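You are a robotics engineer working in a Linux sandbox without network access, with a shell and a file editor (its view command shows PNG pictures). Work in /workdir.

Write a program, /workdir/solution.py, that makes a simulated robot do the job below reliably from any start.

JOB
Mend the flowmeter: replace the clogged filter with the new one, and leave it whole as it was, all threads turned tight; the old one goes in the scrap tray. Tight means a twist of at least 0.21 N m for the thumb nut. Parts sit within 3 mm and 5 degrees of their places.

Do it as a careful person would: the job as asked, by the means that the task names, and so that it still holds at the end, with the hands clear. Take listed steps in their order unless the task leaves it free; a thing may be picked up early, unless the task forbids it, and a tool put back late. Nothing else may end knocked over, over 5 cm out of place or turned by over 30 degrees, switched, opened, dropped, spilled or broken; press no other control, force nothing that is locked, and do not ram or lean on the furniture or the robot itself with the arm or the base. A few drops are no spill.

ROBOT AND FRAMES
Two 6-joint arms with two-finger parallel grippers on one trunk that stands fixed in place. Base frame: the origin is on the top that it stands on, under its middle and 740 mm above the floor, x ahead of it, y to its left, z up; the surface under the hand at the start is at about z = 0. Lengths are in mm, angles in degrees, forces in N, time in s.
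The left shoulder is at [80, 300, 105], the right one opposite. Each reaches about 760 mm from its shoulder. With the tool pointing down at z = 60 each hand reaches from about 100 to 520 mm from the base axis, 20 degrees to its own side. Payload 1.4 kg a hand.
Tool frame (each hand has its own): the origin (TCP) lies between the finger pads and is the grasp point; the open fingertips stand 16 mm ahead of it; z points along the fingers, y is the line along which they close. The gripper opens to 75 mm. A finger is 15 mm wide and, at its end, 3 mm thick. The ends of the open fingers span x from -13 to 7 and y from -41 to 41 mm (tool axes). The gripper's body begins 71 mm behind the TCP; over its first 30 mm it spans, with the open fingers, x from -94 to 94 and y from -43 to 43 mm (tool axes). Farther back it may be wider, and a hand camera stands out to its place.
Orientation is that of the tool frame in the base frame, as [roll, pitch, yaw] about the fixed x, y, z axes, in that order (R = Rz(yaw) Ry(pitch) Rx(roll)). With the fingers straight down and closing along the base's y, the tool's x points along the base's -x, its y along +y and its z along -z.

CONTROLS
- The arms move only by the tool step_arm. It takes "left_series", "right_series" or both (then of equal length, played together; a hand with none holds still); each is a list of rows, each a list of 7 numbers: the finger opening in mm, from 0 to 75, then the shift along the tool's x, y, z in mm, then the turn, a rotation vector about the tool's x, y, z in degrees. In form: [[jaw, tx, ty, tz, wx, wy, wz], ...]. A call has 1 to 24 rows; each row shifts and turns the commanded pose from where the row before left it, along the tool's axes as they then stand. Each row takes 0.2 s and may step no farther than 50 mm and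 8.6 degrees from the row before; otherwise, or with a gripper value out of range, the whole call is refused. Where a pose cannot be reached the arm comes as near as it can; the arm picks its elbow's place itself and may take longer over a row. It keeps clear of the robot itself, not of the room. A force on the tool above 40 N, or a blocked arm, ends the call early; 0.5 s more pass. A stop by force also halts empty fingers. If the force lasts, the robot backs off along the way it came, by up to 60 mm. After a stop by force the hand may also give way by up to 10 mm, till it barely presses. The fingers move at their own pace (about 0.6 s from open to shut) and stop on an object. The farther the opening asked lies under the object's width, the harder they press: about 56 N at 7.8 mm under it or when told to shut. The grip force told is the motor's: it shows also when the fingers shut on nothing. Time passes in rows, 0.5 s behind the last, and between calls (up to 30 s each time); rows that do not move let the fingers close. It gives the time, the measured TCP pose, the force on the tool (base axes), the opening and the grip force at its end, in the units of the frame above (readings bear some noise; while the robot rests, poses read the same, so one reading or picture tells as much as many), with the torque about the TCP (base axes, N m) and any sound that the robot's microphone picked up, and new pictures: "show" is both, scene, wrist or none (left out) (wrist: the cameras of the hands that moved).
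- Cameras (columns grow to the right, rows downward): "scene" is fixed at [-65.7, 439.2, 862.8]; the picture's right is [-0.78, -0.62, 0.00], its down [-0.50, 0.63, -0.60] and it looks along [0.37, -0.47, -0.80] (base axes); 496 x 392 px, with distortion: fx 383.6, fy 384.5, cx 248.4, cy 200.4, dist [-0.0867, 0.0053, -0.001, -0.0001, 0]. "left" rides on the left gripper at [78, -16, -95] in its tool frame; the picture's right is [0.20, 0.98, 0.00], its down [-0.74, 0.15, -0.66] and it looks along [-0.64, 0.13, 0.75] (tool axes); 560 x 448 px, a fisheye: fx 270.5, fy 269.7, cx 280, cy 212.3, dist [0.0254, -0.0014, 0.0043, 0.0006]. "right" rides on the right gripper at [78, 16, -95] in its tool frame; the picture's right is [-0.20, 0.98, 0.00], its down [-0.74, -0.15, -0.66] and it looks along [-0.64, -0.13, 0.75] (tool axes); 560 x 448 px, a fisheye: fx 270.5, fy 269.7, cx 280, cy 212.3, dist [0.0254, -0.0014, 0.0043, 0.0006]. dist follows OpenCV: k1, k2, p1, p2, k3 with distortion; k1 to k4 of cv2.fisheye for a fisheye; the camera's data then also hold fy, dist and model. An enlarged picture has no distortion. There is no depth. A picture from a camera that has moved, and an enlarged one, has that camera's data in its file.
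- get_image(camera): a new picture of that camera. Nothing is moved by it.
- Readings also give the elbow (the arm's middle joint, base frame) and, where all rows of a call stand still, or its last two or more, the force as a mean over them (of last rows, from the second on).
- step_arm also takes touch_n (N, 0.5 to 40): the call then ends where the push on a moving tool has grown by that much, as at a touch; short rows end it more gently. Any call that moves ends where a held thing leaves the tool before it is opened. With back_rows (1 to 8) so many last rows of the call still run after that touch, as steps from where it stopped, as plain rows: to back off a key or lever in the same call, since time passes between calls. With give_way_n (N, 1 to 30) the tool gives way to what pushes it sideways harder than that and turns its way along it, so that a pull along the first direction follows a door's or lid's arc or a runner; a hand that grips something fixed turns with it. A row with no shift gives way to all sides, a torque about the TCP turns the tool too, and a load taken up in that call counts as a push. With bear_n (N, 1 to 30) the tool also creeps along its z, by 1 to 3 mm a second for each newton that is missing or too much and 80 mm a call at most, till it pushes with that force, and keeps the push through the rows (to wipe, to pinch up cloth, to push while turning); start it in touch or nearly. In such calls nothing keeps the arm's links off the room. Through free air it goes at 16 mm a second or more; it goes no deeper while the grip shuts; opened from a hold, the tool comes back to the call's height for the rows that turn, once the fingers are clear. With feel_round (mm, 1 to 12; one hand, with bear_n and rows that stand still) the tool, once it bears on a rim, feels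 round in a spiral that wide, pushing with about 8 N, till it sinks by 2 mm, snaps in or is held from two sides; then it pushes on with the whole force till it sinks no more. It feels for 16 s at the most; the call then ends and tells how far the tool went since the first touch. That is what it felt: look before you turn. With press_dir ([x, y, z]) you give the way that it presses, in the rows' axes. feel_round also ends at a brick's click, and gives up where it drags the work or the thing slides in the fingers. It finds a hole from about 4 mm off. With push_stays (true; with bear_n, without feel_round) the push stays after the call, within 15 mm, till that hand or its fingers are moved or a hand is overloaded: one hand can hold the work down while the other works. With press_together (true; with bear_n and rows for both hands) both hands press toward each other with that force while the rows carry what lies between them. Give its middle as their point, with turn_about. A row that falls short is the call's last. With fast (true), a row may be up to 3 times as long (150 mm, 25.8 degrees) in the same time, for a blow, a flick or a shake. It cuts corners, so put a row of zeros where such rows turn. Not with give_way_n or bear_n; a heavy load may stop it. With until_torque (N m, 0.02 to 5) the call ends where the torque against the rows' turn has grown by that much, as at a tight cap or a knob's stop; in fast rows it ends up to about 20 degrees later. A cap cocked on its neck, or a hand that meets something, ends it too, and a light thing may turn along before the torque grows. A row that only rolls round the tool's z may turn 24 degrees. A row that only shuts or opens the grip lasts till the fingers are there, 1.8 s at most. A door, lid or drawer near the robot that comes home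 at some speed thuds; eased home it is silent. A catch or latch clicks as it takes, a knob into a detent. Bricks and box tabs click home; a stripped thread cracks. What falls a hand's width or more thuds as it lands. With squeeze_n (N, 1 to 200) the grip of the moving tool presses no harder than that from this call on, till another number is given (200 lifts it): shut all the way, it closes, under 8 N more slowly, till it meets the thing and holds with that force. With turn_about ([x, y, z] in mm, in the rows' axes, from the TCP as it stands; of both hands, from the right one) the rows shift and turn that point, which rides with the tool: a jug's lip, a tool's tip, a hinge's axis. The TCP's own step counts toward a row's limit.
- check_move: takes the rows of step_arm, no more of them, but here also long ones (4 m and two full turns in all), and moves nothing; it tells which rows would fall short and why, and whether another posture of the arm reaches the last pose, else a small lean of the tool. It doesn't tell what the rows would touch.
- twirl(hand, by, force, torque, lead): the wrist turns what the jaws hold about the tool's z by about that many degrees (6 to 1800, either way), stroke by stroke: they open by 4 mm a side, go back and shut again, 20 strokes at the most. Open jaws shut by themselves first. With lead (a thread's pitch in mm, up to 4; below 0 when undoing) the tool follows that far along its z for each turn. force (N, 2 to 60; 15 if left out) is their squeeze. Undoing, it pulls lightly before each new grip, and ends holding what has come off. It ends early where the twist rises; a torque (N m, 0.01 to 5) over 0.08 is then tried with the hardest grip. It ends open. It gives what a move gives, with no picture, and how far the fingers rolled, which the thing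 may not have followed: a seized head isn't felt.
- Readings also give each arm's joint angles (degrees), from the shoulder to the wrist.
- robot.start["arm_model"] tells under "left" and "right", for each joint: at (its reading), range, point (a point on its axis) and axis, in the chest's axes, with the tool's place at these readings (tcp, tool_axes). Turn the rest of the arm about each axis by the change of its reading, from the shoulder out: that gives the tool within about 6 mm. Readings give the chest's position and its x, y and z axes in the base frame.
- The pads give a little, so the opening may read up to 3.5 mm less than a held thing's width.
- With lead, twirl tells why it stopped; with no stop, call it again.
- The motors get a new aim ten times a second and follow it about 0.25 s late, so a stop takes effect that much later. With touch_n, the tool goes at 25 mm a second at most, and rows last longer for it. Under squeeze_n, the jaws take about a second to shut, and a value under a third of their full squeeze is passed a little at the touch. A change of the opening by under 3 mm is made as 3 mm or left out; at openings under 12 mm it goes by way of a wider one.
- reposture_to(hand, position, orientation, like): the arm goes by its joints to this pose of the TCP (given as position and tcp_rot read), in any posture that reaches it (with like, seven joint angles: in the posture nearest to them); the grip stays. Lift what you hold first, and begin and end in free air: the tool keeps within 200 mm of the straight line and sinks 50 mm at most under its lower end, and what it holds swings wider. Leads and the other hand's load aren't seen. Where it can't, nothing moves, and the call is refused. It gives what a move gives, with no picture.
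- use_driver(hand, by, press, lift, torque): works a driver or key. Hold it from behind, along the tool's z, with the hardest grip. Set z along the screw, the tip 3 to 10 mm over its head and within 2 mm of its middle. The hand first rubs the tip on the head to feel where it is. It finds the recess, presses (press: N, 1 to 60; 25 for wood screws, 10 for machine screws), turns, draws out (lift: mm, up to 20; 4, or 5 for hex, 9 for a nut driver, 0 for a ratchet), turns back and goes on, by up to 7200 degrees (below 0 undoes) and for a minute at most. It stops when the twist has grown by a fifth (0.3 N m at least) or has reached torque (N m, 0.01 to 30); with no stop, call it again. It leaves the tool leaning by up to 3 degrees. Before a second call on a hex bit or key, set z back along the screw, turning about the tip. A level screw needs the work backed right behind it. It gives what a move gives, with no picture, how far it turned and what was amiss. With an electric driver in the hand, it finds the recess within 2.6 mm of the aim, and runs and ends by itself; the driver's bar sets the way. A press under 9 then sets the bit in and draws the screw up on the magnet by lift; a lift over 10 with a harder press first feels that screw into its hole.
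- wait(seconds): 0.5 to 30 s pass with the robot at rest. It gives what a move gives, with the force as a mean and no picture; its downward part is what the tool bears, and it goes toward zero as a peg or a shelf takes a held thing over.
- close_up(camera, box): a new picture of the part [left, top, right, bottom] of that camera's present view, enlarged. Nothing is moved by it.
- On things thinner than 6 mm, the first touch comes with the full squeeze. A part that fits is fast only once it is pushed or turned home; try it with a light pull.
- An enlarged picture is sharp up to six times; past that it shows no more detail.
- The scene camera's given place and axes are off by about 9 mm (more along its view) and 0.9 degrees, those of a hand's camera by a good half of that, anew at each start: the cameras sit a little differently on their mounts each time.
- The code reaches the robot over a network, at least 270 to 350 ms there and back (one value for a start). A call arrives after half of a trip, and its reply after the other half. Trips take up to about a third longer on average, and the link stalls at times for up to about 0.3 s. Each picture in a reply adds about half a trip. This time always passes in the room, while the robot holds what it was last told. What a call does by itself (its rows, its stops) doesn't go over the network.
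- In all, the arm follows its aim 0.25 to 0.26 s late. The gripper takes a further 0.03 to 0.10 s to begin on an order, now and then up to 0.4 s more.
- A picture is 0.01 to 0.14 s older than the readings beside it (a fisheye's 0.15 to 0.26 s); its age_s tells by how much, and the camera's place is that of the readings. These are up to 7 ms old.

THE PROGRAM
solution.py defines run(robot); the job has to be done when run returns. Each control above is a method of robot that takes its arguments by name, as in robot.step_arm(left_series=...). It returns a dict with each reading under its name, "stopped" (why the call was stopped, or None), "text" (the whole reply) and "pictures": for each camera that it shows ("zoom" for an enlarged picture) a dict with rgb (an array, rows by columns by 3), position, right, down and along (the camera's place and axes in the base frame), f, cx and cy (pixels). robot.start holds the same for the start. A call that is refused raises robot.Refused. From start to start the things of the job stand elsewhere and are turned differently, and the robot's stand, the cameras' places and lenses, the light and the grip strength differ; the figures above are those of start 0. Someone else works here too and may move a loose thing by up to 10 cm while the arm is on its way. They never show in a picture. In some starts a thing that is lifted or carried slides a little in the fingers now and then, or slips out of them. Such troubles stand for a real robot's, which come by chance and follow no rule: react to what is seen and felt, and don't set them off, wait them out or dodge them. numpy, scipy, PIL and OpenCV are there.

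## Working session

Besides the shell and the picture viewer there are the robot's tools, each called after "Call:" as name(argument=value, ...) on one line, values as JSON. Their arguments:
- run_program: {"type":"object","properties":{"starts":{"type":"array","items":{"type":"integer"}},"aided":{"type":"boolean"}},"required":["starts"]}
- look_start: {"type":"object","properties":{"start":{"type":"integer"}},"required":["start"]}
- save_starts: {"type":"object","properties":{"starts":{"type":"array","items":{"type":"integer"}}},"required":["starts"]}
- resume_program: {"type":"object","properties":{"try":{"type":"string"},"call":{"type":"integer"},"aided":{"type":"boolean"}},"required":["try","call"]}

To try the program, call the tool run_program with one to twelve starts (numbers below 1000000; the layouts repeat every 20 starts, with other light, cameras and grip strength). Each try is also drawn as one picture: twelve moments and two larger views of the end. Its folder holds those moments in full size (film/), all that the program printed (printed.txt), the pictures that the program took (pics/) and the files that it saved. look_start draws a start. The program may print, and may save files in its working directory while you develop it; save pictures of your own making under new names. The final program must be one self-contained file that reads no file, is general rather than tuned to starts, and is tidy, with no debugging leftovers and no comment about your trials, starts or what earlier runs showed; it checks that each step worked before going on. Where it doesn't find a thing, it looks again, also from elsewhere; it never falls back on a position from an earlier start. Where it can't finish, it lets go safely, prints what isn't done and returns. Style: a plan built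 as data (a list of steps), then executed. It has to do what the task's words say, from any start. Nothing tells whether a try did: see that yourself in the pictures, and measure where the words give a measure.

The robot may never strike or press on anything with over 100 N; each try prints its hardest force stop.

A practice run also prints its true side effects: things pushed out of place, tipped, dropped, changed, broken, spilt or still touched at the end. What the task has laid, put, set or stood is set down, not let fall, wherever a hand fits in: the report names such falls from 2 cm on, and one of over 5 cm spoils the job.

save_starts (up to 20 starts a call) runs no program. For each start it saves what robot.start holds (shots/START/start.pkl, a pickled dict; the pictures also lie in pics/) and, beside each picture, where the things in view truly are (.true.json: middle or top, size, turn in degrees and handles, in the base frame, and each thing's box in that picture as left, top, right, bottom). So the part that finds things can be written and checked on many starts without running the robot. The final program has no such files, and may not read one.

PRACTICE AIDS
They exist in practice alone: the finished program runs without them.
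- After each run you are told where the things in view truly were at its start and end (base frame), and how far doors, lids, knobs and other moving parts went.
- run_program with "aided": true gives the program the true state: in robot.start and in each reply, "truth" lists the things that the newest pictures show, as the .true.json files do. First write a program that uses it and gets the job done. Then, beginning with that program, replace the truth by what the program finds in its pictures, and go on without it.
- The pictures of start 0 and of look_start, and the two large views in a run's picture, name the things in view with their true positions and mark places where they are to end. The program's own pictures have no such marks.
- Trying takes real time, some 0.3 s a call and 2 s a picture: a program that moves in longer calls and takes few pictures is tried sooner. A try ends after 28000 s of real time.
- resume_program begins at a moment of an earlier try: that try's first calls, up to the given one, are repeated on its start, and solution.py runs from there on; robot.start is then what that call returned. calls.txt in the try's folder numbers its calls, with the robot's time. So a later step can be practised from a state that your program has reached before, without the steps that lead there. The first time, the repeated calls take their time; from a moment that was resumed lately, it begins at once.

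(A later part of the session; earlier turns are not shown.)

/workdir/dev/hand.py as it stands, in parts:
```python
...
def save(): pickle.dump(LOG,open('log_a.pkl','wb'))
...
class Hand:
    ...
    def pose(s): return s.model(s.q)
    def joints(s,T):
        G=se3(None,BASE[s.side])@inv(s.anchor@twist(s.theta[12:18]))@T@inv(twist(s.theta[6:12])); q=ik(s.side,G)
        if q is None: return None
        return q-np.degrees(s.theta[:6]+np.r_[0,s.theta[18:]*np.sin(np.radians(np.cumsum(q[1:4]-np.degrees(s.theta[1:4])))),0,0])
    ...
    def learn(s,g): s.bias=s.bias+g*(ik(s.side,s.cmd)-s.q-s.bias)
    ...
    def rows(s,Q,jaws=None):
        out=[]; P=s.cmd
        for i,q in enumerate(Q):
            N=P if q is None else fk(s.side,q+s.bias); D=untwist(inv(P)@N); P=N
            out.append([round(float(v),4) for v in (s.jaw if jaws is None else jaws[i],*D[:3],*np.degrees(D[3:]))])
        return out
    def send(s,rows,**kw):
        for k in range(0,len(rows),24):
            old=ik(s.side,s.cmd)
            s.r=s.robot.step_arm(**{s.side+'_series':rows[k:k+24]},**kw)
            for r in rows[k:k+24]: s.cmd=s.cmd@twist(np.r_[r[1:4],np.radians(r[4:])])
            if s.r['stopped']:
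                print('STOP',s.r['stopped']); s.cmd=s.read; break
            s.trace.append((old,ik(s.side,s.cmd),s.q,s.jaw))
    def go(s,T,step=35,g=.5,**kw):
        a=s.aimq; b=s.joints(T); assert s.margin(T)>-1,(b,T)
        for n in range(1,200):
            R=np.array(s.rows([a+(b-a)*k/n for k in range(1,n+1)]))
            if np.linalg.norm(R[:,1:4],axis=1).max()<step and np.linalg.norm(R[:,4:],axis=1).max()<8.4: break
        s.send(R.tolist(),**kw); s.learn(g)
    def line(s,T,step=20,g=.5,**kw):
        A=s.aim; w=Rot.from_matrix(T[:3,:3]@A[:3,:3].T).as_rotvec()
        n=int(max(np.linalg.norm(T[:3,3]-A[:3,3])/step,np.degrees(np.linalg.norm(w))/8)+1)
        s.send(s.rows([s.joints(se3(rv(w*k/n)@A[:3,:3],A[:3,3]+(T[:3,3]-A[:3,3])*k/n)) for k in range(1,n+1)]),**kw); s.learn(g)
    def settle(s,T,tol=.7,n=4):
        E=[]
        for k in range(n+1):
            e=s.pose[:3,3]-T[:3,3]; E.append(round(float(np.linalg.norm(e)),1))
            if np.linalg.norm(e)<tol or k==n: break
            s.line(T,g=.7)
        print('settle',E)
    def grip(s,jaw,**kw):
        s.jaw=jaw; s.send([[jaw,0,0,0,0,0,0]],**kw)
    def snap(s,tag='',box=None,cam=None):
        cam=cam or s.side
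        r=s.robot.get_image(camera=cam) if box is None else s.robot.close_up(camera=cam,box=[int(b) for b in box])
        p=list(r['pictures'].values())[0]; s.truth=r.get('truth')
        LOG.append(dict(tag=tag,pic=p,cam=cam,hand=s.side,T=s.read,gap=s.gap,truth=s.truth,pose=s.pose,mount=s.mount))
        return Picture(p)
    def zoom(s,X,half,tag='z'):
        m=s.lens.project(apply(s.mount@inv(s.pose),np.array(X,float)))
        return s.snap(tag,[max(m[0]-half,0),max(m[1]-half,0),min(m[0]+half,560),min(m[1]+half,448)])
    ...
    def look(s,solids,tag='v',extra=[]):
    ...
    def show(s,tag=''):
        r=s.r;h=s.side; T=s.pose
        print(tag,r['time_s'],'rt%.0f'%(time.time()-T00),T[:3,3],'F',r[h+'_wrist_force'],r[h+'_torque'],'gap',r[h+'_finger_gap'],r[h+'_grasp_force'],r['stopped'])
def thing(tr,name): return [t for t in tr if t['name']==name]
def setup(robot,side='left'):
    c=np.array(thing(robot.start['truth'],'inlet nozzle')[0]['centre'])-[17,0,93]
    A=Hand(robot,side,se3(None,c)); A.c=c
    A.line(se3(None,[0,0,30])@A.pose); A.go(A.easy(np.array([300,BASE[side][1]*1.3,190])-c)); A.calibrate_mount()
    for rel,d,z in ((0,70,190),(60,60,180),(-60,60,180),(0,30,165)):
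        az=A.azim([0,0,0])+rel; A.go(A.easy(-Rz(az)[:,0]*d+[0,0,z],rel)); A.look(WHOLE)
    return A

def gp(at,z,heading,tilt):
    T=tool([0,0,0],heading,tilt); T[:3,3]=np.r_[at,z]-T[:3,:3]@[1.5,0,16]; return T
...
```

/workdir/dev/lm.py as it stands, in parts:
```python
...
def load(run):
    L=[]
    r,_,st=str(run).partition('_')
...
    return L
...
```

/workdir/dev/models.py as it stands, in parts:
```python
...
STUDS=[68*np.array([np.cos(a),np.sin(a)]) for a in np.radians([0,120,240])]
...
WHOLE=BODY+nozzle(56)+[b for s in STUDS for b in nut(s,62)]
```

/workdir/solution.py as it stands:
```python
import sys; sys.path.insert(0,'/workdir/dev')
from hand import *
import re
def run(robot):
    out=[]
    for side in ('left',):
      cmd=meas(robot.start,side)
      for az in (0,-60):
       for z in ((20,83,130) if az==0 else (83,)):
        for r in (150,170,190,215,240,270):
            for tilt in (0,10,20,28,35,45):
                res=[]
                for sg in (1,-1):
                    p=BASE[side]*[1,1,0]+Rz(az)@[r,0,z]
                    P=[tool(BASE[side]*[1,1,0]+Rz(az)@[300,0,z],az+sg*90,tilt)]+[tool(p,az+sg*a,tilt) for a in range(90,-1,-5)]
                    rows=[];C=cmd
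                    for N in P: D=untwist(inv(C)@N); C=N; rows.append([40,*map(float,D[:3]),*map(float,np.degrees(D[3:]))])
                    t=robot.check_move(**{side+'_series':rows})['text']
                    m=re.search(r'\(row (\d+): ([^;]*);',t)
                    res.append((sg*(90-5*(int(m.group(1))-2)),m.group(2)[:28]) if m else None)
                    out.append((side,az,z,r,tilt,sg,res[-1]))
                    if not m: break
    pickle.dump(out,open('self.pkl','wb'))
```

```bash
cd /workdir; cat dev/hand.py; cat dev/lm.py; cat dev/dbg.py; cat dev/t7.py
```

```text
import pickle,time
from models import *
np.set_printoptions(precision=1,suppress=True,linewidth=200)
LOG=[]; T00=time.time()
def save(): pickle.dump(LOG,open('log_a.pkl','wb'))
def deg(v): return v*[1,1,1,57.3,57.3,57.3]
class Hand:
    def __init__(s,robot,side,meter):
        s.robot=robot; s.side=side; s.r=robot.start; s.jaw=75.
        s.anchor=inv(meter)@se3(None,BASE[side])
        s.theta=np.zeros(21); s.theta[[6,8]]=-1.5
        s.P=np.diag(np.r_[np.radians([1,1,1.2,3,3,2]),1.2,1,1.5,np.radians([.3,.3,.6]),18,18,8,np.radians([.8,.8,2.5]),np.radians([.3,.3,.3])]**2)
        s.mount=None; s.held=[]; s.cmd=se3(Ry(180),s.read[:3,3]+[0,0,6]); s.bias=np.zeros(6); s.learn(1); s.trace=[]; s.quiet=False
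    @property
    def read(s): return meas(s.r,s.side)
    @property
    def gap(s): return s.r[s.side+'_finger_gap']
    def model(s,q,theta=None):
        t=s.theta if theta is None else theta
        sag=np.r_[0,t[18:]*np.sin(np.radians(np.cumsum(q[1:4]))),0,0]
        return s.anchor@twist(t[12:18])@se3(None,-BASE[s.side])@fk(s.side,q+np.degrees(t[:6]+sag))@twist(t[6:12])
    @property
    def q(s):
        q=ik(s.side,s.read); return canon(s.side,s.r[s.side+'_joint angles']) if q is None else q
    @property
    def pose(s): return s.model(s.q)
    def joints(s,T):
        G=se3(None,BASE[s.side])@inv(s.anchor@twist(s.theta[12:18]))@T@inv(twist(s.theta[6:12])); q=ik(s.side,G)
        if q is None: return None
        return q-np.degrees(s.theta[:6]+np.r_[0,s.theta[18:]*np.sin(np.radians(np.cumsum(q[1:4]-np.degrees(s.theta[1:4])))),0,0])
    def margin(s,T):
        q=s.joints(T)
        return -99 if q is None else min((q-LO).min(),(HI-q).min(),(q[2]-25)/2)
    @property
    def foot(s): return (s.anchor@twist(s.theta[12:18]))[:3,3]
    def azim(s,p): d=np.array(p)-s.foot; return np.degrees(np.arctan2(d[1],d[0]))
    def easy(s,p,rel=0,t0=0):
        for t in range(t0,60):
            T=tool(p,s.azim(p)+rel,t)
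            if s.margin(T)>3: return T
    def learn(s,g): s.bias=s.bias+g*(ik(s.side,s.cmd)-s.q-s.bias)
    @property
    def aimq(s): return ik(s.side,s.cmd)-s.bias
    @property
    def aim(s): return s.model(s.aimq)
    def rows(s,Q,jaws=None):
        out=[]; P=s.cmd
        for i,q in enumerate(Q):
            N=P if q is None else fk(s.side,q+s.bias); D=untwist(inv(P)@N); P=N
            out.append([round(float(v),4) for v in (s.jaw if jaws is None else jaws[i],*D[:3],*np.degrees(D[3:]))])
        return out
    def send(s,rows,**kw):
        for k in range(0,len(rows),24):
            old=ik(s.side,s.cmd)
            s.r=s.robot.step_arm(**{s.side+'_series':rows[k:k+24]},**kw)
            for r in rows[k:k+24]: s.cmd=s.cmd@twist(np.r_[r[1:4],np.radians(r[4:])])
            if s.r['stopped']:
                print('STOP',s.r['stopped']); s.cmd=s.read; break
            s.trace.append((old,ik(s.side,s.cmd),s.q,s.jaw))
    def go(s,T,step=35,g=.5,**kw):
        a=s.aimq; b=s.joints(T); assert s.margin(T)>-1,(b,T)
        for n in range(1,200):
            R=np.array(s.rows([a+(b-a)*k/n for k in range(1,n+1)]))
            if np.linalg.norm(R[:,1:4],axis=1).max()<step and np.linalg.norm(R[:,4:],axis=1).max()<8.4: break
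        s.send(R.tolist(),**kw); s.learn(g)
    def line(s,T,step=20,g=.5,**kw):
        A=s.aim; w=Rot.from_matrix(T[:3,:3]@A[:3,:3].T).as_rotvec()
        n=int(max(np.linalg.norm(T[:3,3]-A[:3,3])/step,np.degrees(np.linalg.norm(w))/8)+1)
        s.send(s.rows([s.joints(se3(rv(w*k/n)@A[:3,:3],A[:3,3]+(T[:3,3]-A[:3,3])*k/n)) for k in range(1,n+1)]),**kw); s.learn(g)
    def settle(s,T,tol=.7,n=4):
        E=[]
        for k in range(n+1):
            e=s.pose[:3,3]-T[:3,3]; E.append(round(float(np.linalg.norm(e)),1))
            if np.linalg.norm(e)<tol or k==n: break
            s.line(T,g=.7)
        print('settle',E)
    def grip(s,jaw,**kw):
        s.jaw=jaw; s.send([[jaw,0,0,0,0,0,0]],**kw)
    def snap(s,tag='',box=None,cam=None):
        cam=cam or s.side
        r=s.robot.get_image(camera=cam) if box is None else s.robot.close_up(camera=cam,box=[int(b) for b in box])
        p=list(r['pictures'].values())[0]; s.truth=r.get('truth')
        LOG.append(dict(tag=tag,pic=p,cam=cam,hand=s.side,T=s.read,gap=s.gap,truth=s.truth,pose=s.pose,mount=s.mount))
        return Picture(p)
    def zoom(s,X,half,tag='z'):
        m=s.lens.project(apply(s.mount@inv(s.pose),np.array(X,float)))
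        return s.snap(tag,[max(m[0]-half,0),max(m[1]-half,0),min(m[0]+half,560),min(m[1]+half,448)])
    def calibrate_mount(s):
        s.lens=Picture(s.robot.start['pictures'][s.side])
        pic=s.snap('gz',[130,110,430,370]); T0=inv(pic.pose)@s.read; S=hand_model(s.gap)
        r=fit(pic,S,T0,[],prior(6,3),search=45); T=T0@se3(None,(inv(T0)@r['T'])[:3,3]); r=fit(pic,S,T,[],prior(6,.3),search=12); r=fit(pic,S,r['T'],[],prior(6,.3),search=4)
        s.mount=r['T']; print('mount',inv(s.mount)[:3,3],round(r['share'],2))
    def slope(s,q,theta):
        T=s.model(q,theta)
        return np.stack([untwist(s.model(q,theta+d)@inv(T))*-1/1e-5 for d in np.eye(21)*1e-5],1)
    def look(s,solids,tag='v',extra=[]):
        pic=s.snap(tag); q=s.q; G=s.slope(q,s.theta); T0=s.mount@inv(s.model(q))
        C=G@s.P@G.T+np.linalg.inv(prior(1,.3)); others=[(hand_model(s.gap),s.mount)]+[(m,s.mount@T) for m,T in s.held]+[(m,T0@T) for m,T in extra]
        search=np.clip(2.5*np.sqrt(np.trace(C[:3,:3])/3)*270/np.linalg.norm(T0[:3,3]),6,40)
        r=fit(pic,solids,T0,others,np.linalg.inv(C*2),search)
        if r and search>12: r=fit(pic,solids,r['T'],others,np.linalg.inv(C*2),8)
        if not r or r['share']<.55: print('look failed',r and r['share']); return None
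        info=np.linalg.inv(np.linalg.inv(r['H']/4+prior(100,30))+np.linalg.inv(prior(.15,.05)))
        s.P[6:12,6:12]+=np.linalg.inv(prior(.2,.04)); Pi=np.linalg.inv(s.P); th=s.theta.copy()
        for _ in range(3):
            G=s.slope(q,th); e=untwist(s.model(q,th)@inv(s.mount)@r['T']); H=G.T@info@G+Pi
            th=th+np.linalg.solve(H,G.T@info@e-Pi@(th-s.theta))
        old=s.pose; s.theta=th; s.P=np.linalg.inv(H)
        if not s.quiet: print('look share %.2f n %d search %.0f'%(r['share'],r['count'],search),deg(untwist(inv(old)@s.pose)))
        return r
    def show(s,tag=''):
        r=s.r;h=s.side; T=s.pose
        print(tag,r['time_s'],'rt%.0f'%(time.time()-T00),T[:3,3],'F',r[h+'_wrist_force'],r[h+'_torque'],'gap',r[h+'_finger_gap'],r[h+'_grasp_force'],r['stopped'])
def thing(tr,name): return [t for t in tr if t['name']==name]
def setup(robot,side='left'):
    c=np.array(thing(robot.start['truth'],'inlet nozzle')[0]['centre'])-[17,0,93]
    A=Hand(robot,side,se3(None,c)); A.c=c
    A.line(se3(None,[0,0,30])@A.pose); A.go(A.easy(np.array([300,BASE[side][1]*1.3,190])-c)); A.calibrate_mount()
    for rel,d,z in ((0,70,190),(60,60,180),(-60,60,180),(0,30,165)):
        az=A.azim([0,0,0])+rel; A.go(A.easy(-Rz(az)[:,0]*d+[0,0,z],rel)); A.look(WHOLE)
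    return A

def gp(at,z,heading,tilt):
    T=tool([0,0,0],heading,tilt); T[:3,3]=np.r_[at,z]-T[:3,:3]@[1.5,0,16]; return T
def extra(r): return [l for l in r['text'].split('\n') if not l.startswith(('right','left_','left j','chest','time'))]
# montage from log: lm.py run ncols scale tag[,tag] [i,j,k]
import sys,pickle,glob,cv2,numpy as np
def load(run):
    L=[]
    r,_,st=str(run).partition('_')
    for f in sorted(glob.glob(f'/workdir/runs/{int(r):03d}_start{st or "*"}/log_*.pkl')): L+=pickle.load(open(f,'rb'))
    return L
def sheet(ims,n,sc,out='/workdir/view/a.png'):
    ims=[cv2.resize(i,None,fx=sc,fy=sc,interpolation=cv2.INTER_AREA if sc<1 else cv2.INTER_CUBIC) for i in ims]
    H=max(i.shape[0] for i in ims); W=max(i.shape[1] for i in ims); t=[]
    for i in ims:
        c=np.zeros((H,W,3),np.uint8); c[:i.shape[0],:i.shape[1]]=i; t.append(c)
    while len(t)%n: t.append(np.zeros((H,W,3),np.uint8))
    cv2.imwrite(out,np.vstack([np.hstack(t[k:k+n]) for k in range(0,len(t),n)])[:,:,::-1])
def lab(im,s):
    im=np.ascontiguousarray(im).copy(); cv2.putText(im,s,(4,22),0,0.7,(255,255,0),2); return im
if __name__=='__main__':
    L=load(sys.argv[1]); tags=sys.argv[4].split(',')
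    S=[(i,e) for i,e in enumerate(L) if e['tag'] in tags or str(i) in tags or tags==['all']]
    sheet([lab(e['pic']['rgb'],f"{i} {e['tag']}") for i,e in S],int(sys.argv[2]),float(sys.argv[3]))
from vis import *
def draw(pic,bodies,sc=1,d=None,col=(255,0,255),im=None):
    if im is None: im=cv2.resize(pic.img.astype(np.uint8),None,fx=sc,fy=sc,interpolation=cv2.INTER_CUBIC)
    P=lambda u:tuple(int(round(x*16)) for x in (u+.5)*sc-.5)
    for solids,T in bodies:
        eye=inv(T)[:3,3]
        for b in solids:
            X,_=b.outline(eye,5*max(np.linalg.norm(eye),60)/pic.f[0]/sc)
            if not len(X): continue
            Y=apply(T,X); uv=pic.project(Y); k=pic.inside(uv)&(Y[:,2]>0)
            if not k.any(): continue
            dep,_=cast(bodies,pic.rays(uv[k]))
            for u in uv[k][dep>np.linalg.norm(Y[k],axis=1)-2.5]: cv2.circle(im,P(u),8,col,-1,cv2.LINE_AA,4)
    if d:
        for u,n,e,ok,g in zip(d['uv'],d['n'],d['e'],d['ok'],d['good']):
            cv2.circle(im,P(u+n*e*ok),16,(0,255,0) if g else (255,0,0) if ok else (0,0,255),-1,cv2.LINE_AA,4)
    return im
def dots(pic,T,X,im,sc=1,col=(255,0,0)):
    for u in pic.project(apply(T,np.array(X,float))): cv2.circle(im,tuple(int(round(x*16)) for x in (u+.5)*sc-.5),12,col,-1,cv2.LINE_AA,4)
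    return im
def ring(r,z,at=(0,0),n=60):
    a=np.linspace(0,2*np.pi,n,endpoint=False); return np.c_[at[0]+r*np.cos(a),at[1]+r*np.sin(a),np.full(n,z)]
import sys; sys.path.insert(0,'dev')
from models import *
np.set_printoptions(precision=0,suppress=True,linewidth=220)
def hand_points(gap):
    tip=np.array([(7,0,16),(7,2.72,16),(-5.6,2.45,16),(-5.6,0,16)])
    mid=np.array([(7.1,0,-11.2),(7.1,7.5,-11.2),(-28.8,6.5,-11.2),(-28.8,.75,-11.2)])
    top=np.array([(7.3,3,-54),(7.3,25.1,-54),(-65.2,22,-54),(-65.2,1.9,-54)])
    cap=np.array([(9,0,-71),(9,25.1,-71),(-90,25,-71),(-90,0,-71)])
    P=[]
    for a,b in ((tip,mid),(mid,top),(top,cap)):
        for t in np.linspace(0,1,24):
            r=a+(b-a)*t
            for k in range(4):
                P.append(np.linspace(r[k],r[(k+1)%4],int(np.linalg.norm(r[k]-r[(k+1)%4])/3)+2))
    P=np.vstack(P)+[0,gap/2,0]; P=np.vstack([P,P*[1,-1,1]])
    g=lambda xs,ys,zs:np.array(box(*[np.linspace(a,b,int(abs(b-a)/5)+2) for a,b in(xs,ys,zs)]))
    return np.vstack([P,g((-94,10),(-43,43),(-71,-72)),g((62,94),(-32,2),(-80,-110)),g((10,70),(-20,6),(-90,-100)),g((-8,10),(-25,25),(-57,-71))])
def clear(P,at,r,z1):
    d=np.hypot(*(P[:,:2]-at).T)-r; h=P[:,2]-z1
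    return np.where((d>0)&(h>0),np.hypot(d,h),np.maximum(d,h)).min()
def gp(tilt,z=68):
    # tool pose with tip centre on the axis at height z
    T=tool([0,0,0],0,tilt); T[:3,3]=[0,0,z]-T[:3,:3]@[1.5,0,16]; return T
if __name__=='__main__':
  ph=np.arange(0,181,10); print('       ',ph)
  for gap in (27,34):
    P=hand_points(gap)
    for tilt in (-20,-10,0,10,15,20,25,30,35,40,50,60):
        Q=apply(gp(tilt),P); print(gap,'%3d '%tilt,np.array([min(clear(Q,Rz(-a)[:2,0]*68,29,130),clear(Q,Rz(a)[:2,0]*68,29,130)) for a in ph]))
```

```bash
cd /workdir; ls runs/008_start5 runs/008_start5/* | head -60; cat runs/008_start5/printed.txt | head -60; cat runs/008_start5/solution.py 2>/dev/null; cat shots/8/pics/*scene.true.json | head -c 3000
```

```text
runs/008_start5/calls.txt
runs/008_start5/film.png
runs/008_start5/log_a.pkl
runs/008_start5/printed.txt
runs/008_start5/solution.py
runs/008_start5/trace.pkl

runs/008_start5:
calls.txt
film
film.png
log_a.pkl
pics
printed.txt
solution.py
trace.pkl

runs/008_start5/film:
00_0s.png
01_6s.png
02_6s.png
03_12s.png
04_18s.png
05_23s.png
06_23s.png
07_28s.png
08_34s.png
09_40s.png
10_40s.png
11_41s.png

runs/008_start5/pics:
000_left.json
000_left.png
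000_right.json
000_right.png
000_scene.json
000_scene.png
003_zoom.json
003_zoom.png
006_left.json
006_left.png
008_left.json
008_left.png
011_left.json
011_left.png
013_left.json
013_left.png
015_left.json
015_left.png
018_left.json
018_left.png
023_left.json
023_left.png
026_zoom.json
026_zoom.png
035_zoom.json
035_zoom.png
mount [ 84.4 -17.7 -93.7] 0.89
look share 0.84 n 195 search 40 [-0.5 -0.7  0.5 -2.4 -1.4 -0.4]
look share 0.86 n 209 search 6 [ 0.   0.5  0.  -0.2  0.   0. ]
look share 0.80 n 207 search 6 [-0.3  0.1  0.1 -0.   0.   0.1]
look share 0.89 n 230 search 6 [-0.1 -0.   0.1  0.1 -0.  -0.1]
settle [3.3, 1.8, 0.6]
settle [2.2, 1.5, 0.5]
around 26.6 rt23 [-31.8  66.1  82.4] F [0.9, 0.1, -0.3] [-0.01, 0.01, -0.04] gap 38.1 0.1 None
grip 28.2 rt25 [-32.   66.1  82.4] F [1.5, 0.1, 0.5] [0.01, 0.17, -0.06] gap 26.2 15.9 None
  t 29.2 rt28 [-32.4  66.1  82.2] F [3.1, -0.3, 0.0] [-0.03, 0.0, -0.28] gap 26.6 16.9 None
  t 30.3 rt30 [-32.5  65.7  82.1] F [1.8, -1.2, 0.4] [0.06, 0.18, -0.16] gap 26.9 18.9 None
  t 31.5 rt32 [-33.4  65.   82.2] F [3.8, -1.4, 0.3] [0.1, 0.22, -0.04] gap 27.2 19.6 None
  t 32.5 rt35 [-33.7  64.5  82.1] F [2.6, -1.1, 0.0] [0.02, 0.17, -0.2] gap 27.2 20.0 None
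turned 34.5 rt39 [-35.1  61.1  82.5] F [1.2, -0.5, 0.2] [0.08, -0.13, -0.16] gap 26.6 15.4 None
(array([-34.,  59.,  70.]), -89.0, 0) ["left hand out of reach, approached as far as the arm can: row 6 (row 6: the arm would meet the robot's body; short by 1.0 mm and 7.0 degrees)"]
grip 40.2 rt46 [-32.6  62.6  82.8] F [-2.6, -2.3, -0.6] [-0.07, -0.02, 0.23] gap 26.9 15.9 None
Traceback (most recent call last):
  File "solution.py", line 15, in run
    A.send(A.rows([A.joints(gp(at,z,h,tilt)) for h in np.linspace(h0+16*(k==0),h1,16)[1:]])); A.show('turned'); A.zoom(np.r_[at,72],60)
    ~~~~~~^^^^^^^^^^^^^^^^^^^^^^^^^^^^^^^^^^^^^^^^^^^^^^^^^^^^^^^^^^^^^^^^^^^^^^^^^^^^^^^^^^
  File "/workdir/dev/hand.py", line 55, in send
    s.r=s.robot.step_arm(**{s.side+'_series':rows[k:k+24]},**kw)
        ~~~~~~~~~~~~~~~~^^^^^^^^^^^^^^^^^^^^^^^^^^^^^^^^^^^^^^^^
Refused: row 1 steps farther than a row can; nothing moved
import sys; sys.path.insert(0,'/workdir/dev')
from hand import *
def nutz(A,at):
    t=min(thing(A.truth,'thumb nut'),key=lambda t:np.linalg.norm((np.array(t['centre'])-A.c)[:2]-at)); return np.array(t['centre'])-A.c,t['yaw'],t['tilt']
def run(robot):
  try:
    A=setup(robot); A.quiet=True
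    at=STUDS[1]; h0,h1=-60-45,-60+75; tilt=35; z=68.5
    A.jaw=38; A.go(gp(at,z+65,-45,tilt)); A.look(WHOLE); A.go(gp(at,z+25,h0,tilt)); A.look(WHOLE); A.settle(gp(at,z+25,h0,tilt))
    A.line(gp(at,z,h0,tilt)); A.look(WHOLE); A.settle(gp(at,z,h0,tilt)); A.zoom(np.r_[at,72],60); A.show('around')
    for k in range(9):
        A.grip(24); A.show('grip')
        if k==0:
            for h in (4,8,12,16): A.line(gp(at,z,h0+h,tilt),g=0); A.show('  t')
        A.send(A.rows([A.joints(gp(at,z,h,tilt)) for h in np.linspace(h0+16*(k==0),h1,16)[1:]])); A.show('turned'); A.zoom(np.r_[at,72],60)
        n=nutz(A,at); print(n,extra(A.r)); z=n[0][2]-1.5
        A.grip(36); A.send(A.rows([A.joints(gp(at,z,h,tilt)) for h in np.linspace(h1,h0,16)[1:]])); A.learn(.3)
        if z>80: break
  finally: save(); pickle.dump(A.trace,open('trace.pkl','wb'))
{"time_s": 0.0, "things": [{"name": "new filter", "centre": [402.0, 216.0, 14.0], "size": [48.0, 48.0, 28.0], "yaw": 87.0, "tilt": 0, "foot_top_z": [0.0, 28.0], "box": [218, 167, 239, 191]}, {"name": "flow straightener", "centre": [360.0, 50.0, 91.0], "size": [48.0, 48.0, 34.0], "yaw": -90.0, "tilt": 0, "foot_top_z": [74.0, 108.0], "box": [262, 190, 279, 199]}, {"name": "inlet nozzle", "centre": [377.0, 50.0, 93.0], "size": [146.0, 130.0, 74.0], "yaw": -90.0, "tilt": 0, "foot_top_z": [56.0, 130.0], "box": [230, 178, 300, 247]}, {"name": "thumb nut", "centre": [428.0, 50.0, 70.0], "size": [28.0, 28.0, 16.0], "yaw": -90.0, "tilt": 0, "foot_top_z": [62.0, 78.0], "box": [286, 186, 300, 200]}, {"name": "thumb nut", "centre": [326.0, 109.0, 70.0], "size": [28.0, 28.0, 16.0], "yaw": -90.0, "tilt": 0, "foot_top_z": [62.0, 78.0], "box": [229, 196, 243, 211]}, {"name": "thumb nut", "centre": [326.0, -9.0, 70.0], "size": [28.0, 28.0, 16.0], "yaw": -90.0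, "tilt": 0, "foot_top_z": [62.0, 78.0], "box": [272, 229, 288, 244]}, {"name": "scrap", "top": [350.0, -247.0, 4.0], "size": [142.0, 112.0], "yaw": -86.0}, {"name": "scrap tray", "centre": [350.0, -247.0, 20.0], "size": [158.0, 128.0, 40.0], "yaw": -86.0, "tilt": 0, "foot_top_z": [0.0, 40.0], "box": [331, 285, 451, 382]}, {"name": "calculator", "centre": [690.0, -290.0, 10.0], "size": [100.0, 145.0, 20.0], "yaw": -84.0, "tilt": 0, "foot_top_z": [0.0, 20.0], "box": [493, 220, 508, 262]}, {"name": "notebook", "centre": [640.0, -480.0, 7.0], "size": [155.0, 210.0, 13.0], "yaw": -104.0, "tilt": 0, "foot_top_z": [0.0, 13.0]}, {"name": "carton", "centre": [680.0, 520.0, 40.0], "size": [200.0, 140.0, 80.0], "yaw": -85.0, "tilt": 0, "foot_top_z": [0.0, 80.0], "box": [184, 46, 271, 98]}, {"name": "leaflet", "centre": [667.0, 30.0, 133.0], "size": [420.0, 193.0, 265.0], "yaw": -93.0, "tilt": 0, "foot_top_z": [0.0, 265.0], "box": [274, 22, 499, 221]}]}
```

View /workdir/start0/pics/000_scene.png

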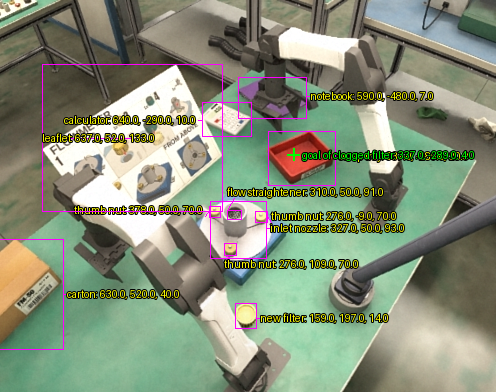

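```bash
cd /workdir; cat > solution.py <<'EOF'
import sys; sys.path.insert(0,'/workdir/dev')
from hand import *
def nutz(A,at):
    t=min(thing(A.truth,'thumb nut'),key=lambda t:np.linalg.norm((np.array(t['centre'])-A.c)[:2]-at)); return np.array(t['centre'])-A.c,t['yaw'],t['tilt']
def run(robot):
  try:
    A=setup(robot); A.quiet=True
    at=STUDS[1]; h0,h1=-60-50,-60+70; tilt=35; z=68.5
    A.jaw=38; A.go(gp(at,z+65,-45,tilt)); A.look(WHOLE); A.go(gp(at,z+25,h0,tilt)); A.look(WHOLE); A.settle(gp(at,z+25,h0,tilt))
    A.line(gp(at,z,h0,tilt)); A.look(WHOLE); A.settle(gp(at,z,h0,tilt)); A.zoom(np.r_[at,72],60); A.show('around')
    for k in range(12):
        A.grip(18); 
        if k==0:
            A.show('grip')
            for h in (4,8,12,16): A.line(gp(at,z,h0+h,tilt),g=0); A.show('  t')
        A.send(A.rows([A.joints(gp(at,z,h,tilt)) for h in np.linspace(h0+16*(k==0),h1,16)[1:]])); A.show('turned'); A.zoom(np.r_[at,72],60)
        n=nutz(A,at); print(n,extra(A.r)); z=n[0][2]-1.5
        if z>84: break
        A.grip(36); A.send(A.rows([A.joints(gp(at,z,h,tilt)) for h in np.linspace(h1,h0,16)[1:]])); A.learn(.3)
  finally: save(); pickle.dump(A.trace,open('trace.pkl','wb'))
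EOF
```

```text
(no output)
```

Call:
run_program(starts=[18], aided=true)

```text
start 18: the program ran to its end; ended at 169 s after 87 calls; force stops 0; side effects: none; picture: runs/010_start18/film.png
truly, at the start (base frame, mm): new filter middle [235.0, 279.0, 14.0], turned -5.0 degrees; flow straightener middle [310.0, 100.0, 91.0], turned -90.0 degrees; inlet nozzle middle [327.0, 100.0, 93.0], turned -90.0 degrees; thumb nut middle [378.0, 100.0, 70.0], turned -90.0 degrees; thumb nut middle [276.0, 159.0, 70.0], turned -90.0 degrees; thumb nut middle [276.0, 41.0, 70.0], turned -90.0 degrees; scrap top [305.0, -205.0, 4.0], turned -95.0 degrees; scrap tray middle [305.0, -205.0, 20.0], turned -95.0 degrees; leaflet middle [560.0, 126.0, 133.0], turned -76.0 degrees; notebook middle [590.0, -430.0, 7.0], turned -104.0 degrees; calculator middle [640.0, -240.0, 10.0], turned -84.0 degrees; carton middle [630.0, 570.0, 40.0], turned -85.0 degrees
truly, at the end (base frame, mm): new filter middle [235.0, 279.0, 14.0], turned -5.0 degrees; flow straightener middle [310.0, 100.0, 91.0], turned -90.0 degrees; inlet nozzle middle [327.0, 100.0, 93.0], turned -90.0 degrees; thumb nut middle [378.0, 100.0, 70.0], turned -90.0 degrees; thumb nut middle [276.0, 159.0, 75.0], turned -101.0 degrees; thumb nut middle [276.0, 41.0, 70.0], turned -90.0 degrees; scrap top [305.0, -205.0, 4.0], turned -95.0 degrees; scrap tray middle [305.0, -205.0, 20.0], turned -95.0 degrees; notebook middle [590.0, -430.0, 7.0], turned -104.0 degrees; leaflet middle [560.0, 126.0, 133.0], turned -76.0 degrees; calculator middle [640.0, -240.0, 10.0], turned -84.0 degrees
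.84 n 178 search 40 [ 1.3  1.7  1.6 -0.9  0.4  0.6]
look share 0.83 n 196 search 6 [ 0.3  0.4  0.1 -0.1  0.1  0. ]
look share 0.78 n 201 search 6 [-1.3 -0.3  0.4  0.  -0.   0.1]
look share 0.83 n 204 search 6 [-0.   0.3  0.1  0.2 -0.1 -0. ]
settle [3.8, 1.7, 0.4]
settle [2.7, 2.0, 1.0, 0.4]
around 29.3 rt27 [-31.6  66.1  82.2] F [0.3, 0.4, 0.8] [-0.03, 0.02, 0.03] gap 38.0 0.0 None
grip 31.1 rt29 [-31.4  67.   81.9] F [-1.8, -0.1, 0.1] [0.03, -0.32, 0.03] gap 25.4 50.3 None
  t 32.3 rt32 [-31.4  66.5  82.1] F [0.7, 0.5, 1.5] [0.08, -0.33, -0.1] gap 25.4 50.2 None
  t 33.5 rt35 [-32.   66.7  82.1] F [1.5, 0.0, 2.3] [0.09, -0.18, -0.05] gap 25.4 49.5 None
  t 34.5 rt37 [-32.4  66.9  82. ] F [0.6, -1.3, 1.1] [0.14, -0.28, -0.05] gap 25.2 49.8 None
  t 35.6 rt40 [-33.5  66.6  82.1] F [0.1, -1.2, 0.3] [0.1, -0.26, -0.05] gap 25.2 50.1 None
turned 39.5 rt45 [-42.4  57.2  82.7] F [-0.5, 0.5, -0.7] [0.15, 0.05, -0.05] gap 25.2 50.0 None
(array([-34.,  59.,  70.]), 30.0, 0) []
turned 50.3 rt57 [-41.7  56.7  80.8] F [0.0, 3.0, -2.5] [-0.05, -0.01, -0.06] gap 26.9 44.7 None
(array([-34.,  59.,  71.]), 151.0, 0) []
turned 61.8 rt70 [-42.1  56.9  82.6] F [0.4, -0.1, 0.4] [-0.01, -0.01, -0.05] gap 26.7 44.6 None
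(array([-34.,  59.,  71.]), -90.0, 0) []
turned 73.3 rt84 [-42.5  57.2  83.1] F [0.3, 2.5, -2.0] [0.26, -0.05, -0.06] gap 25.1 50.2 None
(array([-34.,  59.,  72.]), 31.0, 0) []
turned 84.1 rt96 [-40.4  57.3  83.2] F [2.6, -1.3, 0.4] [0.21, 0.13, -0.04] gap 26.8 44.4 None
(array([-34.,  59.,  72.]), 152.0, 0) []
turned 95.3 rt107 [-40.9  57.3  85.3] F [0.3, 1.9, -2.9] [0.15, 0.07, -0.05] gap 26.7 44.6 None
(array([-34.,  59.,  72.]), -90.0, 0) []
turned 106.8 rt119 [-42.1  57.   84.4] F [0.3, 1.6, -2.5] [0.19, -0.02, -0.08] gap 25.2 50.5 None
(array([-34.,  59.,  73.]), 30.0, 0) []
turned 117.8 rt128 [-43.1  56.9  85.8] F [-1.2, 2.2, -0.2] [0.14, -0.03, -0.1] gap 26.9 44.7 None
(array([-34.,  59.,  73.]), 150.0, 0) []
turned 129.4 rt138 [-41.2  56.8  85.7] F [1.1, 1.0, -2.5] [-0.18, 0.15, -0.06] gap 25.4 48.8 None
(array([-34.,  59.,  74.]), -100.0, 0) []
turned 140.6 rt149 [-41.9  57.   86.8] F [0.6, 0.9, -1.2] [0.19, 0.15, -0.07] gap 26.7 42.7 None
(array([-34.,  59.,  74.]), 20.0, 0) []
turned 151.6 rt159 [-40.8  57.1  87.6] F [0.0, 1.5, -0.6] [0.13, -0.03, -0.04] gap 26.9 47.8 None
(array([-34.,  59.,  75.]), 140.0, 0) []
turned 162.6 rt169 [-41.9  56.8  88.3] F [2.3, 2.2, -2.6] [0.01, 0.12, -0.02] gap 25.1 50.5 None
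(array([-34.,  59.,  75.]), -101.0, 0) []
```

```bash
cd /workdir
cat >> dev/hand.py <<'EOF'
def keep(*hands):
    save()
    for A in hands: pickle.dump({k:v for k,v in A.__dict__.items() if k!='robot'},open(f'state_{A.side}.pkl','wb'))
def again(robot,run,side='left'):
    A=Hand.__new__(Hand); A.__dict__.update(pickle.load(open(f'/workdir/runs/{run}/state_{side}.pkl','rb'))); A.robot=robot; A.r=robot.start; A.trace=[]; return A
def nutz(A,at):
    t=min(thing(A.truth,'thumb nut'),key=lambda t:np.linalg.norm((np.array(t['centre'])-A.c)[:2]-at)); return np.array(t['centre'])-A.c,t['yaw'],t['tilt']
EOF
tail -5 runs/010_start18/calls.txt | cut -c1-300
cat > solution.py <<'EOF'
import sys; sys.path.insert(0,'/workdir/dev')
from hand import *
def run(robot):
  try:
    A=setup(robot); A.quiet=True
    at=STUDS[1]; h0,h1=-60-75,-60+75; tilt=35; z=68.5
    A.jaw=38; A.go(gp(at,z+65,-45,tilt)); A.look(WHOLE); A.go(gp(at,z+25,h0,tilt)); A.look(WHOLE); A.settle(gp(at,z+25,h0,tilt))
    A.line(gp(at,z,h0,tilt)); A.look(WHOLE); A.settle(gp(at,z,h0,tilt)); A.zoom(np.r_[at,72],60); A.show('around')
    for k in range(40):
        H=np.linspace(h0,h1,8)
        Q=[None]+[A.joints(gp(at,z+1.25*(h-h0)/360,h,tilt)) for h in H[1:]]+[None,None]; J=[18]*9+[36]
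        z+=1.25*150/360
        Q+=[A.joints(gp(at,z,h,tilt)) for h in H[::-1][1:]]+[None]; J+=[36]*8
        A.send(A.rows(Q,J),fast=True); A.learn(.2); A.jaw=36
        if k%2==1:
            A.zoom(np.r_[at,z],60); n=nutz(A,at); print(k,A.r['time_s'],n,round(z,1),A.pose[:3,3]-gp(at,z,h0,tilt)[:3,3],extra(A.r))
            if n[0][2]<z-2: break
  finally: keep(A)
EOF
```

```text
83 158.7 s step_arm
84 162.6 s step_arm
85 162.9 s close_up
86 164.3 s step_arm
87 168.3 s step_arm
```

Call:
run_program(starts=[18], aided=true)

```text
start 18: the program crashed; ended at 19 s after 13 calls; force stops 0; side effects: none; picture: runs/011_start18/film.png
truly, at the start (base frame, mm): new filter middle [235.0, 279.0, 14.0], turned -5.0 degrees; flow straightener middle [310.0, 100.0, 91.0], turned -90.0 degrees; inlet nozzle middle [327.0, 100.0, 93.0], turned -90.0 degrees; thumb nut middle [378.0, 100.0, 70.0], turned -90.0 degrees; thumb nut middle [276.0, 159.0, 70.0], turned -90.0 degrees; thumb nut middle [276.0, 41.0, 70.0], turned -90.0 degrees; scrap top [305.0, -205.0, 4.0], turned -95.0 degrees; scrap tray middle [305.0, -205.0, 20.0], turned -95.0 degrees; leaflet middle [560.0, 126.0, 133.0], turned -76.0 degrees; notebook middle [590.0, -430.0, 7.0], turned -104.0 degrees; calculator middle [640.0, -240.0, 10.0], turned -84.0 degrees; carton middle [630.0, 570.0, 40.0], turned -85.0 degrees
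truly, at the end (base frame, mm): new filter middle [235.0, 279.0, 14.0], turned -5.0 degrees; flow straightener middle [310.0, 100.0, 91.0], turned -90.0 degrees; inlet nozzle middle [327.0, 100.0, 93.0], turned -90.0 degrees; thumb nut middle [378.0, 100.0, 70.0], turned -90.0 degrees; thumb nut middle [276.0, 159.0, 70.0], turned -90.0 degrees; thumb nut middle [276.0, 41.0, 70.0], turned -90.0 degrees; scrap top [305.0, -205.0, 4.0], turned -95.0 degrees; scrap tray middle [305.0, -205.0, 20.0], turned -95.0 degrees; notebook middle [590.0, -430.0, 7.0], turned -104.0 degrees; calculator middle [640.0, -240.0, 10.0], turned -84.0 degrees; leaflet middle [560.0, 126.0, 133.0], turned -76.0 degrees
mount [ 78.4 -22.6 -94. ] 1.0
look share 0.86 n 180 search 40 [ 1.1  1.4  1.7 -0.7  0.4  0.6]
look share 0.83 n 195 search 6 [ 0.1  0.6  0.1 -0.2  0.1  0. ]
look share 0.79 n 204 search 6 [-0.1 -0.   0.6 -0.1  0.1  0.1]
look share 0.84 n 211 search 6 [-0.2 -0.  -0.2  0.  -0.  -0. ]
Traceback (most recent call last):
  File "solution.py", line 7, in run
    A.jaw=38; A.go(gp(at,z+65,-45,tilt)); A.look(WHOLE); A.go(gp(at,z+25,h0,tilt)); A.look(WHOLE); A.settle(gp(at,z+25,h0,tilt))
                                                         ~~~~^^^^^^^^^^^^^^^^^^^^^
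  File "/workdir/dev/hand.py", line 61, in go
    a=s.aimq; b=s.joints(T); assert s.margin(T)>-1,(b,T)
                                    ^^^^^^^^^^^^^^
AssertionError: (array([-19. ,   6.6, 103.6,  86.6,  31.8, 120.2]), array([[  0.6,   0.7,  -0.4, -28.4],
       [  0.6,  -0.7,  -0.4,  64.5],
       [ -0.6,   0. ,  -0.8, 107.5],
       [  0. ,   0. ,   0. ,   1. ]]))
```

```bash
cd /workdir; sed -i 's/h0,h1=-60-75,-60+75/h0,h1=-60-65,-60+85/' solution.py
```

```text
(no output)
```

Call:
run_program(starts=[18], aided=true)

```text
start 18: the program ran to its end; ended at 154 s after 59 calls; force stops 0; side effects: none; picture: runs/012_start18/film.png
truly, at the start (base frame, mm): new filter middle [235.0, 279.0, 14.0], turned -5.0 degrees; flow straightener middle [310.0, 100.0, 91.0], turned -90.0 degrees; inlet nozzle middle [327.0, 100.0, 93.0], turned -90.0 degrees; thumb nut middle [378.0, 100.0, 70.0], turned -90.0 degrees; thumb nut middle [276.0, 159.0, 70.0], turned -90.0 degrees; thumb nut middle [276.0, 41.0, 70.0], turned -90.0 degrees; scrap top [305.0, -205.0, 4.0], turned -95.0 degrees; scrap tray middle [305.0, -205.0, 20.0], turned -95.0 degrees; leaflet middle [560.0, 126.0, 133.0], turned -76.0 degrees; notebook middle [590.0, -430.0, 7.0], turned -104.0 degrees; calculator middle [640.0, -240.0, 10.0], turned -84.0 degrees; carton middle [630.0, 570.0, 40.0], turned -85.0 degrees
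truly, at the end (base frame, mm): new filter middle [235.0, 279.0, 14.0], turned -5.0 degrees; flow straightener middle [310.0, 100.0, 91.0], turned -90.0 degrees; inlet nozzle middle [327.0, 100.0, 93.0], turned -90.0 degrees; thumb nut middle [378.0, 100.0, 70.0], turned -90.0 degrees; thumb nut middle [276.0, 159.0, 78.0], turned -110.0 degrees; thumb nut middle [276.0, 41.0, 70.0], turned -90.0 degrees; scrap top [305.0, -205.0, 4.0], turned -95.0 degrees; scrap tray middle [305.0, -205.0, 20.0], turned -95.0 degrees; notebook middle [590.0, -430.0, 7.0], turned -104.0 degrees; leaflet middle [560.0, 126.0, 133.0], turned -76.0 degrees; calculator middle [640.0, -240.0, 10.0], turned -84.0 degrees
mount [ 78.3 -22.7 -94. ] 1.0
look share 0.85 n 181 search 40 [ 1.2  1.8  1.6 -0.9  0.5  0.7]
look share 0.83 n 197 search 6 [ 0.4  0.2  0.1 -0.1  0.2 -0. ]
look share 0.78 n 201 search 6 [-1.  -0.1  0.2  0.1 -0.   0. ]
look share 0.83 n 204 search 6 [ 0.1  0.2  0.1  0.1 -0.  -0.1]
settle [1.7, 1.7, 0.5]
settle [2.5, 1.6, 0.9, 0.5]
around 29.8 rt26 [-29.6  65.   82.8] F [-0.6, 0.0, 1.0] [0.02, 0.02, 0.01] gap 38.0 0.1 None
1 40.0 (array([-34.,  59.,  71.]), -165.0, 0) 69.5 [-0.8 -0.6 -1.2] []
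3 50.6 (array([-34.,  59.,  72.]), 136.0, 0) 70.6 [-1.5 -1.2 -2.6] []
5 60.7 (array([-34.,  59.,  73.]), 71.0, 0) 71.6 [-0.4  0.3 -0.3] []
7 71.0 (array([-34.,  59.,  74.]), 11.0, 0) 72.7 [ 0.1 -1.1 -0.9] []
9 81.5 (array([-34.,  59.,  75.]), -45.0, 0) 73.7 [ 0.  -1.   0.1] []
11 91.8 (array([-34.,  59.,  76.]), -109.0, 0) 74.7 [0.2 0.2 0.8] []
13 102.0 (array([-34.,  59.,  77.]), -166.0, 0) 75.8 [-0.1  1.   0.4] []
15 112.3 (array([-34.,  59.,  78.]), 134.0, 0) 76.8 [ 0.4 -0.3 -0.3] []
17 122.5 (array([-34.,  59.,  78.]), 73.0, 0) 77.9 [-1.2 -0.2 -0.5] []
19 132.8 (array([-34.,  59.,  78.]), 16.0, 0) 78.9 [-0.4  0.5 -0.6] []
21 143.1 (array([-34.,  59.,  78.]), -44.0, 0) 80.0 [-1.   0.1 -0.5] []
23 153.4 (array([-34.,  59.,  78.]), -110.0, 0) 81.0 [-0.1  0.1  0.4] []
```

```bash
cd /workdir; python3 - <<'EOF'
import sys; sys.path.insert(0,'dev')
from lm import *
L=load(12); print([(i,e['tag']) for i,e in enumerate(L)])
EOF
python3 dev/lm.py 12 3 0.7 8,9,12,16,18,20; tail -2 runs/012_start18/calls.txt
```

```text
[(0, 'gz'), (1, 'v'), (2, 'v'), (3, 'v'), (4, 'v'), (5, 'v'), (6, 'v'), (7, 'v'), (8, 'z'), (9, 'z'), (10, 'z'), (11, 'z'), (12, 'z'), (13, 'z'), (14, 'z'), (15, 'z'), (16, 'z'), (17, 'z'), (18, 'z'), (19, 'z'), (20, 'z')]
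58 153.4 s step_arm
59 153.8 s close_up
```

View /workdir/view/a.png

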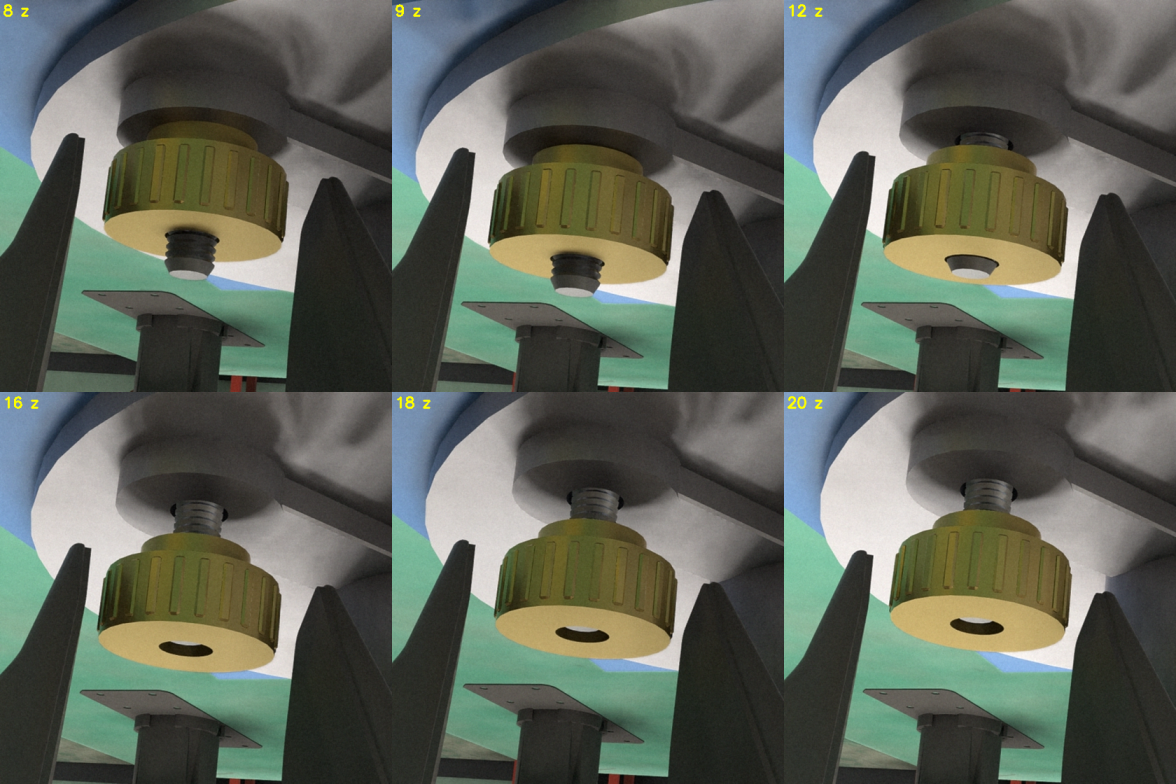

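```bash
cd /workdir; cat > solution.py <<'EOF'
import sys; sys.path.insert(0,'/workdir/dev')
from hand import *
def run(robot):
  try:
    A=again(robot,'012_start18')
    at=STUDS[1]; h0,h1=-60-65,-60+85; tilt=35; z=76.5; h=-60
    def rep(t): A.show(t); A.zoom(np.r_[at,80],70); print('   ',nutz(A,at))
    A.jaw=38; A.send(A.rows([A.joints(gp(at,z,k,tilt)) for k in np.linspace(h0,h,10)[1:]])); A.look(WHOLE); A.settle(gp(at,z,h,tilt)); rep('around')
    A.grip(18); rep('grip')
    for dz in (3,6,12,25):
        A.line(gp(at,z+dz,h,tilt),step=3,g=0); rep('up%d'%dz)
    A.settle(gp(at,z+25,h,tilt)); rep('top'); A.snap('wide')
  finally: keep(A)
EOF
```

```text
(no output)
```

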